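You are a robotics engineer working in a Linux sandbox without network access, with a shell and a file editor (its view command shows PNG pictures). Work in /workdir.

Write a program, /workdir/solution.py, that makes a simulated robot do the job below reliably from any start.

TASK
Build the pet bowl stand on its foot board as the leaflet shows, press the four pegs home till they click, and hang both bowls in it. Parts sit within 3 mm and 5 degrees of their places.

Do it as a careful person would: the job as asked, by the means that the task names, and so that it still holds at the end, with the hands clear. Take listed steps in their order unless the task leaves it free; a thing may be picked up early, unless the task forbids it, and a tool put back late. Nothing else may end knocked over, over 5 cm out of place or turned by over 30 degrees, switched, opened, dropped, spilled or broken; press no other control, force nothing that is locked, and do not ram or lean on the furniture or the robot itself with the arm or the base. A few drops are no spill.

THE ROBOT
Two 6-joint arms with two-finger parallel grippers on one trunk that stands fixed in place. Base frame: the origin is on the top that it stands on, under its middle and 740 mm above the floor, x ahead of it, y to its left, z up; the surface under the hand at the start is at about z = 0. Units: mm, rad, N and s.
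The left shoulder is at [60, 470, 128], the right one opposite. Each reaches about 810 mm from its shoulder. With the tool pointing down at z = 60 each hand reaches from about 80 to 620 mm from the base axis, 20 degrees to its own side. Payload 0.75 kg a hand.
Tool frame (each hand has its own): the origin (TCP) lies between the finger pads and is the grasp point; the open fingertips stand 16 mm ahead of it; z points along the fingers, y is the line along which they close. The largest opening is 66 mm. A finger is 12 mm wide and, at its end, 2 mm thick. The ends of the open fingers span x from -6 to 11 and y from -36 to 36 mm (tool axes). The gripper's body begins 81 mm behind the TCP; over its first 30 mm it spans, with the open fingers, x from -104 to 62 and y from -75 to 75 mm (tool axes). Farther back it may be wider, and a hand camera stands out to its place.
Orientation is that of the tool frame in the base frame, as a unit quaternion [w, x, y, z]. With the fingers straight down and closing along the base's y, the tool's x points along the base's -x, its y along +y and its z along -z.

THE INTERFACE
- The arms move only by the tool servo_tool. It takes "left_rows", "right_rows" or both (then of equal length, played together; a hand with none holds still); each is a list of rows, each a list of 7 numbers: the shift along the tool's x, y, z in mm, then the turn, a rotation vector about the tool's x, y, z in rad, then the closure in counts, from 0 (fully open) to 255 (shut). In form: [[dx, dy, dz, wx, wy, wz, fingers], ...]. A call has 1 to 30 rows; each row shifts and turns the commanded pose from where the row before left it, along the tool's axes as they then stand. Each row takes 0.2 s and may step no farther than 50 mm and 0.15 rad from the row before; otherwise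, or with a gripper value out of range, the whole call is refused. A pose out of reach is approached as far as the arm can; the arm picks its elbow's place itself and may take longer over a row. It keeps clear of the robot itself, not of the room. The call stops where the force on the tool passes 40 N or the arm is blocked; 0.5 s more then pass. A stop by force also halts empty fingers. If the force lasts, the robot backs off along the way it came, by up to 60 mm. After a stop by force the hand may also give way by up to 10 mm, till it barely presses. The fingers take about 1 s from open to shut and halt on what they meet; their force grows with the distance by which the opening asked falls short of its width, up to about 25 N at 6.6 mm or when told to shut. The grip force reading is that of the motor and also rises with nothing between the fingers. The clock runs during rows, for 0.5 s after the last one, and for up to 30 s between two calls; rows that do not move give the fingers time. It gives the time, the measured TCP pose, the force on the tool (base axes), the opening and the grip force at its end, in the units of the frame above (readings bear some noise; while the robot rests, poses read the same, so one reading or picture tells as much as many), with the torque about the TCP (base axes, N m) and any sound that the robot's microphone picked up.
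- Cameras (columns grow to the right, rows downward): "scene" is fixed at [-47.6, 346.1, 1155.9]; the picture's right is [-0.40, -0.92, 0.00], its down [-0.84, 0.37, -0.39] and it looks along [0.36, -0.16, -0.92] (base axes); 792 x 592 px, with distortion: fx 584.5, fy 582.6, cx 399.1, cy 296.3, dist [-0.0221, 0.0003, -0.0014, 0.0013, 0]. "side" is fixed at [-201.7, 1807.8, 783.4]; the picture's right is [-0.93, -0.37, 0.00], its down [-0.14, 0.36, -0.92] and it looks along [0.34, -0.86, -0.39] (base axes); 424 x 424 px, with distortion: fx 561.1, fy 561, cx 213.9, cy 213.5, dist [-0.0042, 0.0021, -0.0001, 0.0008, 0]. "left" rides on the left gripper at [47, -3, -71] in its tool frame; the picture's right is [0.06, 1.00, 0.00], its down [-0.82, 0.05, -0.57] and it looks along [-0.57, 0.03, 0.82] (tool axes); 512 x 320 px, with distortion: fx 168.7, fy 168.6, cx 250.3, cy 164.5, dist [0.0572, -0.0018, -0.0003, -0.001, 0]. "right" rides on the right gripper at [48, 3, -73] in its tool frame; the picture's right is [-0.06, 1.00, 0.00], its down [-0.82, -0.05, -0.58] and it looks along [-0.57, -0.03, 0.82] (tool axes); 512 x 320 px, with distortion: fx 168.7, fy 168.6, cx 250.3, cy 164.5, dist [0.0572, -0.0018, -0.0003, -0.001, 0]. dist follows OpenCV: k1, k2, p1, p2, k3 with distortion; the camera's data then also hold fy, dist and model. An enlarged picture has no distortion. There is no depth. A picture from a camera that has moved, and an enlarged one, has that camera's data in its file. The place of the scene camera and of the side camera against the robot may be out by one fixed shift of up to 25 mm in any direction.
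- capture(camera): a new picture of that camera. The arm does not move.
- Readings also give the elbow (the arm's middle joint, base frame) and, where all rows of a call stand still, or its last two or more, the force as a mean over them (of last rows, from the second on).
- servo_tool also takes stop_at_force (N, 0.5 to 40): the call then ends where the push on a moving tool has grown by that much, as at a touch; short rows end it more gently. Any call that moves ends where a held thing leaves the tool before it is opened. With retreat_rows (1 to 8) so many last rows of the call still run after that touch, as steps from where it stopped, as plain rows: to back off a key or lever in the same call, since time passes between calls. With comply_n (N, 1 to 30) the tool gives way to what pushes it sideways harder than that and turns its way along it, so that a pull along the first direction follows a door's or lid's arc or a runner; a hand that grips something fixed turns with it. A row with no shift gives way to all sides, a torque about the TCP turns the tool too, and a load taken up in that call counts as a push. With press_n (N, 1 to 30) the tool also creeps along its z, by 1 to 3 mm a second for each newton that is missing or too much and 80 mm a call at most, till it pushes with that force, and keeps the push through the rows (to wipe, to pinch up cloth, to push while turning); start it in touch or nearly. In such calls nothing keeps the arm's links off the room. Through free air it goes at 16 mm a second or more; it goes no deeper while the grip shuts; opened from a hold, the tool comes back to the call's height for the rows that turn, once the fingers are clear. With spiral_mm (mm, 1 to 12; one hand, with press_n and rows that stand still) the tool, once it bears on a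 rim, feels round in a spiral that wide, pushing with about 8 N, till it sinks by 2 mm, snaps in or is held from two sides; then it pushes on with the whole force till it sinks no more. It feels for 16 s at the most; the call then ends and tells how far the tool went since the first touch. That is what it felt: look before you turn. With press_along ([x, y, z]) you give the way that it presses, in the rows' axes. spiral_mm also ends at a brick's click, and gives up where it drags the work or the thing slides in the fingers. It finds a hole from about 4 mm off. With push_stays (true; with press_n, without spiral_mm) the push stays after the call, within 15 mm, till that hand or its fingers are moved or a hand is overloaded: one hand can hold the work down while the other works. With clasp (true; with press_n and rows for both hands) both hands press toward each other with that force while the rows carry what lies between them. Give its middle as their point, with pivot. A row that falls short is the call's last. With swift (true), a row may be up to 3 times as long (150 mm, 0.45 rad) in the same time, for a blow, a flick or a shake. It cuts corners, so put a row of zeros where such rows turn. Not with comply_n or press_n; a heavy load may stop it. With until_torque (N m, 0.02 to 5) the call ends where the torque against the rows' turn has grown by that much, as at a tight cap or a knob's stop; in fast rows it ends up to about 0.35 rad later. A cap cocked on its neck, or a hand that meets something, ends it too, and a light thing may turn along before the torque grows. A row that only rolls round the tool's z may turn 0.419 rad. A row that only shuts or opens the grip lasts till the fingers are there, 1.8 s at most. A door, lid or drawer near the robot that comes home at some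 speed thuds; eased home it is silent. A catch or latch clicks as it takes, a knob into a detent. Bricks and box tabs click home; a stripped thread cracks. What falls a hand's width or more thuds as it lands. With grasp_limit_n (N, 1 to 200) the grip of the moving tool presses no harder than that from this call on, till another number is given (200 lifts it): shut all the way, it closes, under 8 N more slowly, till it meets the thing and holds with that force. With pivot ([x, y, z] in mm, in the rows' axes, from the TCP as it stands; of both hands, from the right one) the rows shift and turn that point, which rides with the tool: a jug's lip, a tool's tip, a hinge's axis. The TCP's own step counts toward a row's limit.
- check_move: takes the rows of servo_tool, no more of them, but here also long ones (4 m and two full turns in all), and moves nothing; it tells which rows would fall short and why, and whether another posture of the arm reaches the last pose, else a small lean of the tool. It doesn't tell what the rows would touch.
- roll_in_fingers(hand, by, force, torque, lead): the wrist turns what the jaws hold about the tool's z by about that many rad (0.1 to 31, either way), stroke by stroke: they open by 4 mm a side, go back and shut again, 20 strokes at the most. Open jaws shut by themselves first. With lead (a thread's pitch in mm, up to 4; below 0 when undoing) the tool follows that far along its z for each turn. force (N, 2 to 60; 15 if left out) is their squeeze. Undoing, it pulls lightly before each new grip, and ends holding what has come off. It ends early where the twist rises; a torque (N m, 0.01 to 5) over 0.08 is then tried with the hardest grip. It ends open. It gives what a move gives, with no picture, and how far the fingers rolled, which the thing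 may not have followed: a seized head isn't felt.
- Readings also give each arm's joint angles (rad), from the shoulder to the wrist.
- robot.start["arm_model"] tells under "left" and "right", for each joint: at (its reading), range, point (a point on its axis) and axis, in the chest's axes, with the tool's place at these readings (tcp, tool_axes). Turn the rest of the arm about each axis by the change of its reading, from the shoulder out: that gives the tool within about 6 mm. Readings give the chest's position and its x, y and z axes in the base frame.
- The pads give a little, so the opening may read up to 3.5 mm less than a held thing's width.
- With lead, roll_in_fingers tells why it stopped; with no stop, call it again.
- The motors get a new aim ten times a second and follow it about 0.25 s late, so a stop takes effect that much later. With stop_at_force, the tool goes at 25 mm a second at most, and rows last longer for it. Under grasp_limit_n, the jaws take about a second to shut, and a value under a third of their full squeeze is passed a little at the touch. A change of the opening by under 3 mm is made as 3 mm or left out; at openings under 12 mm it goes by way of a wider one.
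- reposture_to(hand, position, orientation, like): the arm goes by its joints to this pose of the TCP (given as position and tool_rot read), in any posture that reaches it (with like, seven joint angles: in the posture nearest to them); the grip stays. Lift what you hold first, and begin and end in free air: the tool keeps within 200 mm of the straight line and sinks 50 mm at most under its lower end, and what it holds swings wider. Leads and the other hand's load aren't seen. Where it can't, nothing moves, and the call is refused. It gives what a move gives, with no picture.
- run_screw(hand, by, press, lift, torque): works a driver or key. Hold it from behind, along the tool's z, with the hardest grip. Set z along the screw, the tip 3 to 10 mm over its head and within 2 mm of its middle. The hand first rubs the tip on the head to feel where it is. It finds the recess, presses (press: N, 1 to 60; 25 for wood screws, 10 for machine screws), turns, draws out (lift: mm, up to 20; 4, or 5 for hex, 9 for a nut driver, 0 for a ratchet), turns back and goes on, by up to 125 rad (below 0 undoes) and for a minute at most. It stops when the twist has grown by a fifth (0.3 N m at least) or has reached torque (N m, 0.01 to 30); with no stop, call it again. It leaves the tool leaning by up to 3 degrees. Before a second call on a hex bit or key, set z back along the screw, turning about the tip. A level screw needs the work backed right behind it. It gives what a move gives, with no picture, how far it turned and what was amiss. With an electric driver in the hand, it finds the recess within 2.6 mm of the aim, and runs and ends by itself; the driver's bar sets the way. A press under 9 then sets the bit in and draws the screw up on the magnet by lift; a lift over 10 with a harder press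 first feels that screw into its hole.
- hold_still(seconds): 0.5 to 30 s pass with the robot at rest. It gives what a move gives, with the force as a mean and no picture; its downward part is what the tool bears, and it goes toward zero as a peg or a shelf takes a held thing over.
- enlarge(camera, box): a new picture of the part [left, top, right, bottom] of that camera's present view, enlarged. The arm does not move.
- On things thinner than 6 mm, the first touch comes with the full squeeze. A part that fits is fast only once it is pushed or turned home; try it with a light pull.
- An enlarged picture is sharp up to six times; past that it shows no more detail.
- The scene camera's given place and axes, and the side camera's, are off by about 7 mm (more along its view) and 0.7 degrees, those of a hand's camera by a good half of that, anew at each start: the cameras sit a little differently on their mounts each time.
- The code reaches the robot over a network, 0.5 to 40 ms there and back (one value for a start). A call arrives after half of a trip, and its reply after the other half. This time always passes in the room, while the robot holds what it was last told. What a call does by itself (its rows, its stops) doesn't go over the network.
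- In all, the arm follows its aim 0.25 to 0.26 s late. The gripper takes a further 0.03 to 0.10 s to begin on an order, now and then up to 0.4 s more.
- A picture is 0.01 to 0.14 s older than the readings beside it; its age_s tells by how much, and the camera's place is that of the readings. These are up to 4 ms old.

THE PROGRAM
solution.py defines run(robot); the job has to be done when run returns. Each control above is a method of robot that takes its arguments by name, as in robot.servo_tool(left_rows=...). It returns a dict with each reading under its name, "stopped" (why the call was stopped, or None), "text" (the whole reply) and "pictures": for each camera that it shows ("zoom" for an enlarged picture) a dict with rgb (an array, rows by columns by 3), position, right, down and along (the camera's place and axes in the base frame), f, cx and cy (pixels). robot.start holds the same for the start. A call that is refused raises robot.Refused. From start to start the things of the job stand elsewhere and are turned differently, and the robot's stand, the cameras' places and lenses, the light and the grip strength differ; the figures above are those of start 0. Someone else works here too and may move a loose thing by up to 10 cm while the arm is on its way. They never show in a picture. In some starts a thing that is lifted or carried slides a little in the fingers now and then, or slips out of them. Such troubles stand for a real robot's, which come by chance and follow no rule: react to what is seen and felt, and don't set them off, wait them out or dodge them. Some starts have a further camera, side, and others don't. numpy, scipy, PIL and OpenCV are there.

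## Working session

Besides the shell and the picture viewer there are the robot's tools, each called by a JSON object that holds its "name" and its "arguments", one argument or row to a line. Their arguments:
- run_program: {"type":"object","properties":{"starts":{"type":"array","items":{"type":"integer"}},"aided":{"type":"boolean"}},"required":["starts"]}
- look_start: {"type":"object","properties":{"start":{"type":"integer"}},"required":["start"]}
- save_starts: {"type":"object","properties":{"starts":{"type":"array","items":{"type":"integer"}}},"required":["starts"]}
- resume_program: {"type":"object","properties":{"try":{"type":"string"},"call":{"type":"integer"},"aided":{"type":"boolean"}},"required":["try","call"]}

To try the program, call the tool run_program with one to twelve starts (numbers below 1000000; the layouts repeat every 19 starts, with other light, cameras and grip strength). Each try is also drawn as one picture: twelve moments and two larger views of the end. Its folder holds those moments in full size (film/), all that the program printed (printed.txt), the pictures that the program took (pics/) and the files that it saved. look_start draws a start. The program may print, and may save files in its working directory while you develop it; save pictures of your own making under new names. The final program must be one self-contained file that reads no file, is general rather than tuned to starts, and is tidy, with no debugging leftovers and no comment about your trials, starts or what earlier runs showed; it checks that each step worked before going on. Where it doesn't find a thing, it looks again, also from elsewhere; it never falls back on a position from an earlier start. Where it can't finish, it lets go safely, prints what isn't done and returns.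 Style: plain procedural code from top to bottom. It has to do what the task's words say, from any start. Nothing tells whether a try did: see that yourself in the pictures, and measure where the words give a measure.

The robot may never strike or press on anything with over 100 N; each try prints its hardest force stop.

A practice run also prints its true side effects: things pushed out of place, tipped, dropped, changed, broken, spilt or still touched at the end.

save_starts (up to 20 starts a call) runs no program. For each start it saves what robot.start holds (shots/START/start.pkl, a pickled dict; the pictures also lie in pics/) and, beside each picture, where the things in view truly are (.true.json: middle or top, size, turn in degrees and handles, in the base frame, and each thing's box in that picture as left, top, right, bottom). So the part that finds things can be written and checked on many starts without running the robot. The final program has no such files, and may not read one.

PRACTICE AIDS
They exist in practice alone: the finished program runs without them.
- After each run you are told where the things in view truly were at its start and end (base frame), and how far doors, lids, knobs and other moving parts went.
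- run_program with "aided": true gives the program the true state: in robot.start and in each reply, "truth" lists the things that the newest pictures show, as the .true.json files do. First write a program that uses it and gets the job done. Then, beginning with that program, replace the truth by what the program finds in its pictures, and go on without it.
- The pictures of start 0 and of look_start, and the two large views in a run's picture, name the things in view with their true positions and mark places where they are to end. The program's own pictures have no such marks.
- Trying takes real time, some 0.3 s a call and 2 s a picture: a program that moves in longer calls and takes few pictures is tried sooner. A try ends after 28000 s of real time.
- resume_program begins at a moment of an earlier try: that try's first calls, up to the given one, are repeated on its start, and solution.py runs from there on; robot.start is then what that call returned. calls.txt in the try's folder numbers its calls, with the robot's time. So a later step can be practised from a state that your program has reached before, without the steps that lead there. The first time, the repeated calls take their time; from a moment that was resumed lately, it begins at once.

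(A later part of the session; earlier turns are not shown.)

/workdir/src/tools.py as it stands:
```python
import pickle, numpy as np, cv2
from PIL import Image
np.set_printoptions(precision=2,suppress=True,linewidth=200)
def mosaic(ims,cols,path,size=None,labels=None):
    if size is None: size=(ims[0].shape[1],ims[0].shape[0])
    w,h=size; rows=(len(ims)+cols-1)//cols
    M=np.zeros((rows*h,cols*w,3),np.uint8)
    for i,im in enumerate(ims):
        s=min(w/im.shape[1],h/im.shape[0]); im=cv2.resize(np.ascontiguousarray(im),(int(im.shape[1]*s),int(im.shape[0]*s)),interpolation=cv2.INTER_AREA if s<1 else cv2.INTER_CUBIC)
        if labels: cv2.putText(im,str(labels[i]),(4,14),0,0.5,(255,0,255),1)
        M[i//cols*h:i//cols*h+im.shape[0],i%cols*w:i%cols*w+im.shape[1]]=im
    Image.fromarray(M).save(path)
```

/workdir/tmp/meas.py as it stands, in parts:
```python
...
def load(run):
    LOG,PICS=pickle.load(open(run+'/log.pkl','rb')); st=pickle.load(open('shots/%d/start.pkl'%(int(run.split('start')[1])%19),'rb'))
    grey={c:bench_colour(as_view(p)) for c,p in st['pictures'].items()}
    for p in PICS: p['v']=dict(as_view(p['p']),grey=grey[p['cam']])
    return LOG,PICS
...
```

View /workdir/tmp/o.png

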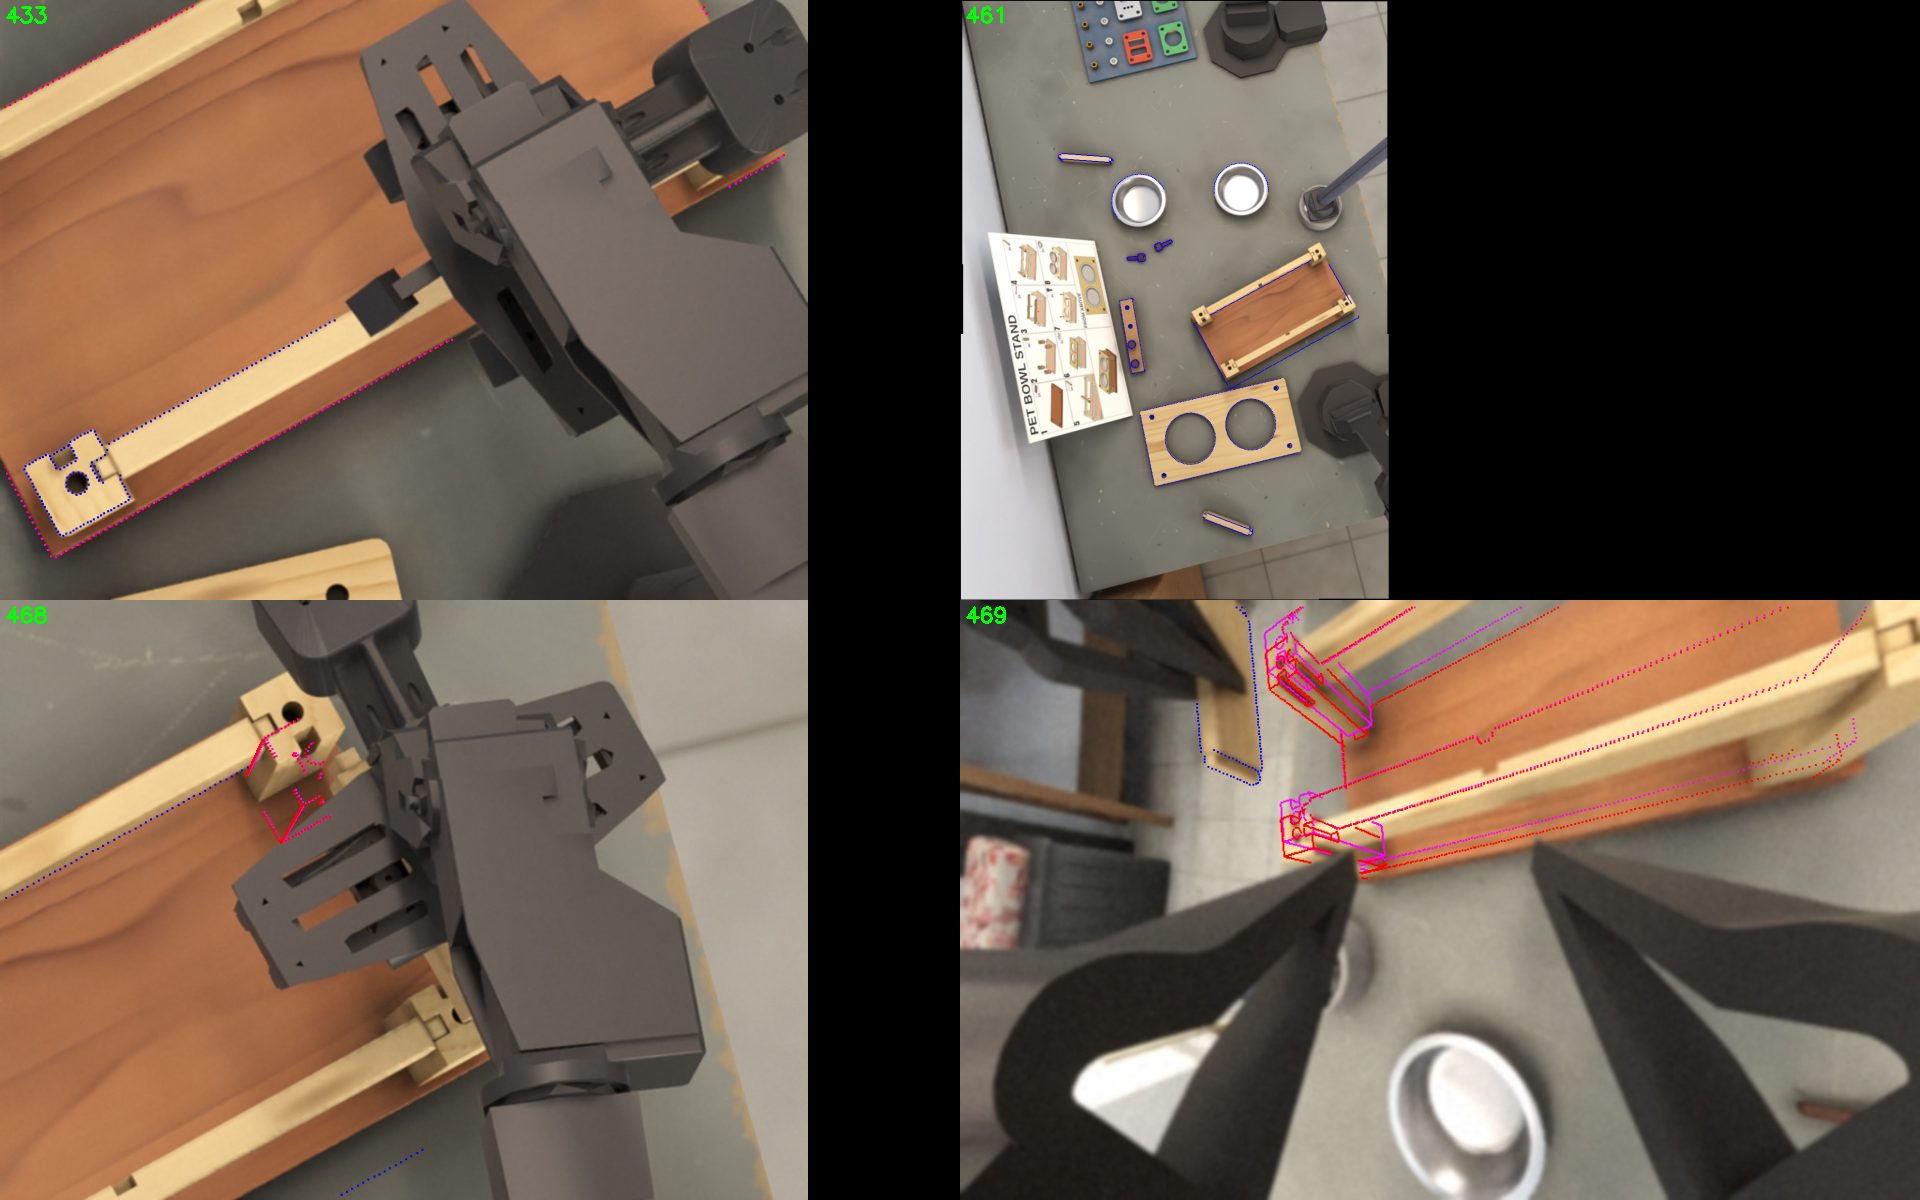

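```bash
cd /workdir; cat src/f_find.py; cat tmp/sub.py; cat tmp/sim.py
```

```text
# ---------------------------------------------------------------- finding the parts from above

BENCH = (30, 760, -560, 790)


def on_plane(view, uv, z):
    """Where the rays of pixels of an undistorted picture meet a level plane."""
    ray = np.c_[(np.reshape(uv, (-1, 2)) - view['c']) / view['f'], np.ones(np.size(uv) // 2)] @ view['T'][:3, :3].T
    return view['T'][:3, 3] + ray * ((z - view['T'][2, 3]) / ray[:, 2:])


def stitch(tiles):
    """One picture from enlarged ones of the same camera."""
    f = tiles[0]['f']
    corners = np.array([(np.array([[0, 0], t['rgb'].shape[1::-1]]) - t['c']) * f / t['f'] for t in tiles])
    lo, hi = corners[:, 0].min(0), corners[:, 1].max(0)
    size = tuple(int(n) for n in hi - lo)
    rgb, weight = np.zeros(size[::-1] + (3,), np.float32), np.full(size[::-1], 1e-6, np.float32)
    for t in tiles:
        k = f / t['f']
        M = np.c_[np.diag(k), -t['c'] * k - lo]
        w = cv2.distanceTransform(np.pad(np.ones(np.subtract(t['rgb'].shape[:2], 4), np.uint8), 2), cv2.DIST_L1, 3)
        w = cv2.warpAffine(np.minimum(w, 25), M, size)
        rgb += cv2.warpAffine(t['rgb'], M, size) * w[..., None]
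        weight += w
    return dict(tiles[0], c=-lo, rgb=rgb / weight[..., None])


def hull_pixels(view, shape, T, grow=0.0):
    half = np.array(shape['half']) + grow
    if shape['material'] == 'steel':
        a = np.linspace(0, 2 * np.pi, 24)
        pts = np.r_[np.c_[np.cos(a), np.sin(a), a * 0 + 1] * half, np.c_[np.cos(a), np.sin(a), a * 0 - 1.4] * half * 0.7]
    else:
        pts = (np.array(list(np.ndindex(2, 2, 2))) * 2 - 1) * half
    return cv2.convexHull(project(view, apply(T, pts)).clip(-1e4, 1e4).round().astype(np.int32))


def edge_support(view, shape, T, walls):
    """How well a picture bears out every edge of a shape, inner ones too."""
    P, N, outline, uv, normal, _, level = edges_in_view(view, shape, T, walls)
    if not len(P):
        return 0.0
    px = view['f'][0] / apply(inv(view['T']) @ T, P)[:, 2]
    offset, strength = find_edges(view, shape['material'], uv, normal, outline, level, int(0.7 * np.median(px)) + 2)
    return ((strength * (np.abs(offset) < np.maximum(0.7 * px, 1.0)[:, None])).max(1).clip(0, 0.3) - 0.1).sum()


def guesses(view, kind, contour, level):
    """Poses of a part lying on the bench whose outline fits a blob's, with their scores."""
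    shape, field = SHAPES[kind], outline_field(view, SHAPES[kind]['material'])
    rim = on_plane(view, contour, 10 + level)
    step = np.roll(rim, -7, 0) - np.roll(rim, 7, 0)
    yaws = np.radians(np.arange(180))
    votes = np.exp(-(wrap(2 * (np.arctan2(step[:, 1], step[:, 0])[:, None] - yaws)) / 0.12) ** 2).sum(0)
    peaks = (votes >= np.roll(votes, 1)) & (votes > np.roll(votes, -1)) & (votes > 0.35 * votes.max())
    yaws = yaws[peaks][np.argsort(-votes[peaks])[:3]]
    yaws = {'leg': np.r_[yaws, yaws + np.pi], 'peg': np.arange(24) * np.pi / 12, 'bowl': [0.0]}.get(kind, yaws)
    box = cv2.boundingRect(contour)
    pitch = max(2, int(np.sqrt(box[2] * box[3] / 2500)))
    spots = np.stack(np.meshgrid(np.arange(box[0], box[0] + box[2], pitch), np.arange(box[1], box[1] + box[3], pitch)), -1).reshape(-1, 2)
    hull, middle, found = cv2.convexHull(contour), contour[:, 0].mean(0), []
    spots = spots[[cv2.pointPolygonTest(hull, (int(u), int(v)), True) > -pitch for u, v in spots]]
    for rest in shape['rests']:
        for yaw in yaws:
            T = pose(on_plane(view, middle, rest[2, 3] + level)[0], rot(EZ * yaw) @ rest[:3, :3])
            _, uv, bins, weight = outline_points(view, shape, T)
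            if len(uv) < 8:
                continue
            at = (spots[:, None] + uv - middle + 0.5).astype(int).clip(0, np.array(field.shape[:0:-1]) - 1)
            score = 1 / (1 + (field[bins, at[..., 1], at[..., 0]] / (3.0 + 1.5 * pitch)) ** 2) @ weight
            T[:3, 3] = on_plane(view, spots[score.argmax()], T[2, 3])[0]
            found.append((score.max(), kind, rest, T))
    return found


def find_parts(view, kinds, area, level=0.0, loose=0.0):
    """Every part of these kinds (of one material) that a picture from above shows lying at a level, best first."""
    material, found = SHAPES[kinds[0]]['material'], []
    mm = view['T'][2, 3] / view['f'][0]
    least = (1200 if material == 'steel' else 0.8 * min(np.prod(sorted(SHAPES[k]['half'])[::2]) for k in kinds)) / mm ** 2
    mask = cv2.morphologyEx((material_map(view, material) > 0.5).astype(np.uint8) * area, cv2.MORPH_OPEN, np.ones((3, 3), np.uint8))
    for _ in range(40):
        contour = max(cv2.findContours(mask, cv2.RETR_EXTERNAL, cv2.CHAIN_APPROX_NONE)[0], key=cv2.contourArea, default=None)
        if contour is None or cv2.contourArea(contour) < least:
            break
        extent = max(cv2.minAreaRect(contour)[1]) * mm
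        tried = [g for k in kinds if 0.7 < extent / max(SHAPES[k]['half']) < 9 for g in guesses(view, k, contour, level)]
        best = None
        for _, kind, rest, T in sorted((g for g in tried if g[0] > 0.35), key=lambda g: -g[0])[:3]:
            shape = SHAPES[kind]
            cov = spread(T, (3, 3, 1), (0.3, 0.3, 6 if kind == 'peg' else 2)) + loose * spread(T, 25, 1, view['T'])
            U, _, share = refine([view], shape, search(view, shape, T, cov, count=200)[0], T, cov)
            score = outline_match(view, shape, U) + share
            if score > 1.2 and (best is None or score > best['score']):
                best = dict(kind=kind, T=U, seen=inv(view['T']) @ U, rest=pose(EZ * level) @ rest, score=score)
            if score > 1.7:
                break
        before = mask.sum()
        if best is not None:
            cv2.fillConvexPoly(mask, hull_pixels(view, SHAPES[best['kind']], best['T'], 2), 0)
        if before - mask.sum() > 0.5 * least:
            found.append(best)
        else:
            cv2.drawContours(mask, [contour], -1, 0, -1)
    return sorted(found, key=lambda p: -p['score'])


def find_leaflet(view, area):
    """The leaflet as an obstacle: it rises from the longest straight front edge of white paper on the bench."""
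    xs, ys = np.arange(380, 740, 2.0), np.arange(-450, 750, 4.0)
    uv = project(view, np.stack(np.broadcast_arrays(xs[None], ys[:, None], 0.0), -1))
    rgb, free = sample(view['rgb'], uv), (sample(area, uv) > 0) & in_picture(view, uv)
    light, tint = rgb.min(2), np.abs(chroma(rgb) - view['grey']).max(2)
    step = np.minimum(light[:, 6:-1], light[:, 7:]) / (np.maximum(light[:, :-7], light[:, 2:-5]) + 5)
    edge = (step > 1.3) & (tint[:, 6:-1] < 0.15) & free[:, 6:-1] & free[:, 2:-5] & (light[:, 6:-1] > 1.15 * np.median(light[free]))
    row, column = np.nonzero(edge & ~np.roll(edge, 1, 1))
    pts, best = np.c_[xs[column] + 11, ys[row]], None
    for slope, x in itertools.product(np.arange(-0.3, 0.3, 0.01), np.arange(380, 760, 3)):
        on = pts[np.abs(pts[:, 0] - x - slope * pts[:, 1]) < 3.5]
        if len(on) > 50:
            counts = np.searchsorted(on[:, 1], on[:, 1] + 440) - np.arange(len(on))
            on = on[counts.argmax():][:counts.max()]
            score = min(len(on), 90) - 0.15 * on[:, 0].mean()
            if len(on) > 50 and (best is None or score > best[0]):
                best = score, on
    if best is None:
        return []
    slope, x = np.polyfit(best[1][:, 1], best[1][:, 0], 1)
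    y = (best[1][0, 1] + best[1][-1, 1]) / 2
    return [(solid((-4, 180, -213, 213, 0), (135, 180, -213, 213, 262), 2000), pose((x + slope * y, y, 0), rot(-EZ * np.arctan(slope))))]
def sub(path,a,b,n=1):
    s=open(path).read(); assert s.count(a)>=1,(path,a); open(path,'w').write(s.replace(a,b) if n==0 else s.replace(a,b,n))
exec(open('tmp/meas.py').read())
KIND={'foot board':'board','stand leg':'leg','long rail':'long rail','end rail':'end rail','narrow cross rail':'cross rail','two-hole stand top':'top','steel pet bowl':'bowl','dark peg':'peg'}
class Fake:
    def __init__(s,st): s.start=st
def world(k):
    """belief from the saved start picture by the program's own finder + truth"""
    st=pickle.load(open('shots/%d/start.pkl'%k,'rb')); begin(Fake(st)); state.update(seated={0:'board'},mishaps={})
    tr=json.load(open('shots/%d/pics/000_scene.true.json'%k))['things']
    return st,tr
def fill(k):
    st,tr=world(k); rng=np.random.default_rng(k)
    for t in tr:
        kind=KIND[t['name']]; c=np.array(t['centre'])
        if t['tilt']>45:
            T=pose([c[0],c[1],0])@turned(EZ,t['yaw']-90)@SHAPES[kind]['rests'][0]
            if kind=='leg': T=T@turned(EZ,rng.choice([180,90]))
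        else: T=pose(c)@turned(EZ,t['yaw'])
        hang(missing(kind)[0],None,T,doubt(1,1),kind=kind,lost=False,built=False)
    v=state['lens']['scene']; v['frame']='scene camera'
    state['fixtures']=find_leaflet(v,unexplained(v))
def play_plan(k,verbose=True):
    fill(k); out=[]; t0=time.time()
    for kind in ['leg','long rail','end rail','cross rail','top','peg','bowl']:
        while True:
            seats=[i for i,s in enumerate(SEATS) if s['kind']==kind and i not in state['seated']]
            if not seats or (kind=='peg' and len(seats)==1): break
            t=time.time(); s=plan(kind,seats); dt=time.time()-t
            if s is None: out.append('NONE(%s)'%kind); 
            if s is None:
                h=next((h for h in SIDE if held(h)),None)
                n=held(h) if h else [n for n in parts(kind) if n not in state['seated'].values()][0]
                things[n].update(parent=None,T=seat_pose(seats[0])); state['seated'][seats[0]]=n; continue
            h=s['hand']; tag='(%.0fs)'%dt if dt>3 else ''
            if s['do']=='pick':
                out.append('|%s %s%.0f c%.1f%s'%(kind[:2],h[0].upper(),tilt_of(locate(s['name'])@s['grasp']['T']),s['cost'],tag))
                things[s['name']].update(parent=h,T=inv(s['grasp']['T'])); arms[h]['width']=s['grasp']['width']
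            elif s['do']=='pass':
                n=held(h); things[n].update(parent=OTHER[h],T=inv(s['grasp']['T'])); arms[OTHER[h]]['width']=s['grasp']['width']; out.append('pass'+tag)
            elif s['do']=='put down':
                things[held(h)].update(parent=None,T=s['at']); out.append('put'+tag)
            else:
                n=held(h); P=seat_pose(s['seat']); out.append('>%s%.0f%s'%(h[0].upper(),tilt_of(P@inv(s['turn'])@inv(things[n]['T'])),tag))
                things[n].update(parent=None,T=P); state['seated'][s['seat']]=n
            if len(out)>90: break
    print(k,len(state['fixtures']),' '.join(out),'%.0fs'%(time.time()-t0),flush=True)
if __name__=='__main__' and len(sys.argv)>1:
    for k in sys.argv[1:]: play_plan(int(k))
```

```bash
cd /workdir; cat tmp/meas.py | head -30; ls shots | tr '\n' ' '; python3 - <<'E'
import json,glob,os,numpy as np,pickle
for k in sorted(map(int,os.listdir('shots'))):
    tr=json.load(open('shots/%d/pics/000_scene.true.json'%k))['things']
    st=pickle.load(open('shots/%d/start.pkl'%k,'rb')); p=st['pictures']['scene']
    b=np.array([t['box'] for t in tr if 'box' in t]); c=np.array([t['centre'] for t in tr])
    print(k,len(tr),'cam',np.round(p['position']),'box',b[:,0].min(),b[:,1].min(),p['rgb'].shape[1]-b[:,2].max(),p['rgb'].shape[0]-b[:,3].max(),'x',c[:,0].min(),c[:,0].max(),'y',c[:,1].min(),c[:,1].max(), 'side' in st['pictures'])
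E
```

```text
import sys,time; sys.path.insert(0,'src')
import glob; exec(''.join(open(f).read() for f in sorted(glob.glob('src/[a-w]_*.py'))))
from tools import *
def draw(view,shape,T,k=1,im=None,walls=None):
    if im is None: im=cv2.resize(view['rgb'].astype(np.uint8),None,fx=k,fy=k,interpolation=cv2.INTER_CUBIC)
    P,N,O,uv,n,_=edges_in_view(view,shape,T,walls)
    for u,o in zip(uv,O):
        x,y=np.round((u+.5)*k-.5).astype(int); im[y:y+1,x:x+1]=(0,0,255) if o else (255,0,0)
    return im
def board(a=145,b=65,m=8.8,L=170,W=85):
    return dict(block_shape([(-L,L,-W,W,0,24)],[(x-m,x+m,y-m,y+m,6,25) for x in(-a,a) for y in(-b,b)],0.5),material='board')
def report(view,shape,T,O_only=True,R=1.2):
    P,N,O,uv,n,_=edges_in_view(view,shape,T)
    C=inv(view['T'])@T
    sc=((pixels(view,apply(C,P+0.1*N))-uv)*n).sum(1)*10
    off,st=find_edges(view,shape['material'],uv,n,O,int(R*np.median(sc))+1)
    e=off[:,0]; w=st[:,0]
    E=shape['edges']; i=np.argmin(((P[:,None]-E[None,:,:3])**2).sum(2),1); D=E[i,3:6]; Q=E[i,:3]
    key=[(int(np.abs(d).argmax()),)+tuple(np.round(p*(np.abs(d)<.5),1))+(np.sign(p@np.abs(d)) if abs(p@np.abs(d))>40 and shape['material']=='board' and p[2]>1 and abs(p[0])<169 and abs(p[1])<84 else 0,) for p,d in zip(Q,D)]
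    for k in sorted(set(key)):
        m=np.array([q==k for q in key])&(w>0.1)
        if m.sum()>=3 and (O[m].mean()>.5 or not O_only): print('  %s'%'xyz'[k[0]],np.round(Q[m].mean(0),1),'N',np.round(N[m].mean(0),1),'O' if O[m].mean()>.5 else '-',m.sum(),'off %.2f sd %.2f'%(np.median(e[m]/sc[m]),np.std(e[m]/sc[m])))
def load(run):
    LOG,PICS=pickle.load(open(run+'/log.pkl','rb')); st=pickle.load(open('shots/%d/start.pkl'%(int(run.split('start')[1])%19),'rb'))
    grey={c:bench_colour(as_view(p)) for c,p in st['pictures'].items()}
    for p in PICS: p['v']=dict(as_view(p['p']),grey=grey[p['cam']])
    return LOG,PICS
import json
def pic(path):
    d=json.load(open(path[:-4]+'.json')); d['rgb']=np.array(Image.open(path).convert('RGB')); return d
0 1 10 11 12 13 14 15 16 17 18 2 3 4 5 6 7 8 9 0 16 cam [ -48.  346. 1156.] box 123 155 190 89 x 148.0 626.0 y -297.0 694.0 True
1 16 cam [-240.   31. 1406.] box 154 195 154 114 x 124.0 614.0 y -448.0 425.0 True
2 16 cam [ 418. -311. 1452.] box 295 75 254 72 x 123.0 584.0 y -405.0 549.0 True
3 16 cam [-134. -153. 1428.] box 150 145 146 110 x 99.0 602.0 y -455.0 470.0 True
4 16 cam [ -22.   59. 1496.] box 105 153 138 155 x 210.0 625.0 y -461.0 493.0 True
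5 16 cam [ -65.  278. 1398.] box 96 173 174 100 x 166.0 638.0 y -354.0 596.0 True
6 16 cam [ 228.  194. 1508.] box 214 105 226 78 x 137.0 632.0 y -332.0 602.0 True
7 16 cam [  41.  472. 1094.] box 173 138 268 68 x 134.0 561.0 y -330.0 645.0 True
8 16 cam [ -17.  194. 1122.] box 101 168 123 82 x 139.0 683.0 y -306.0 702.0 True
9 16 cam [ 260.  347. 1516.] box 218 110 297 63 x 169.0 515.0 y -307.0 646.0 True
10 16 cam [ -15.  174. 1141.] box 67 140 189 66 x 96.0 624.0 y -382.0 522.0 True
11 16 cam [  66.  252. 1148.] box 206 142 270 59 x 194.0 591.0 y -459.0 513.0 True
12 16 cam [ 489.   16. 1489.] box 195 162 73 122 x 151.0 653.0 y -335.0 558.0 True
13 16 cam [ 592.  -42. 1144.] box 128 218 87 112 x 216.0 611.0 y -463.0 497.0 True
14 16 cam [ 616.  411. 1518.] box 227 150 206 64 x 140.0 517.0 y -331.0 713.0 True
15 16 cam [ 352. -218. 1491.] box 305 76 204 71 x 143.0 675.0 y -406.0 530.0 True
16 16 cam [ 590.   91. 1175.] box 152 201 80 111 x 145.0 613.0 y -356.0 568.0 True
17 16 cam [ 450. -152. 1478.] box 230 90 176 68 x 143.0 570.0 y -341.0 570.0 True
18 16 cam [  70.   95. 1160.] box 135 154 127 161 x 166.0 621.0 y -332.0 581.0 True
```

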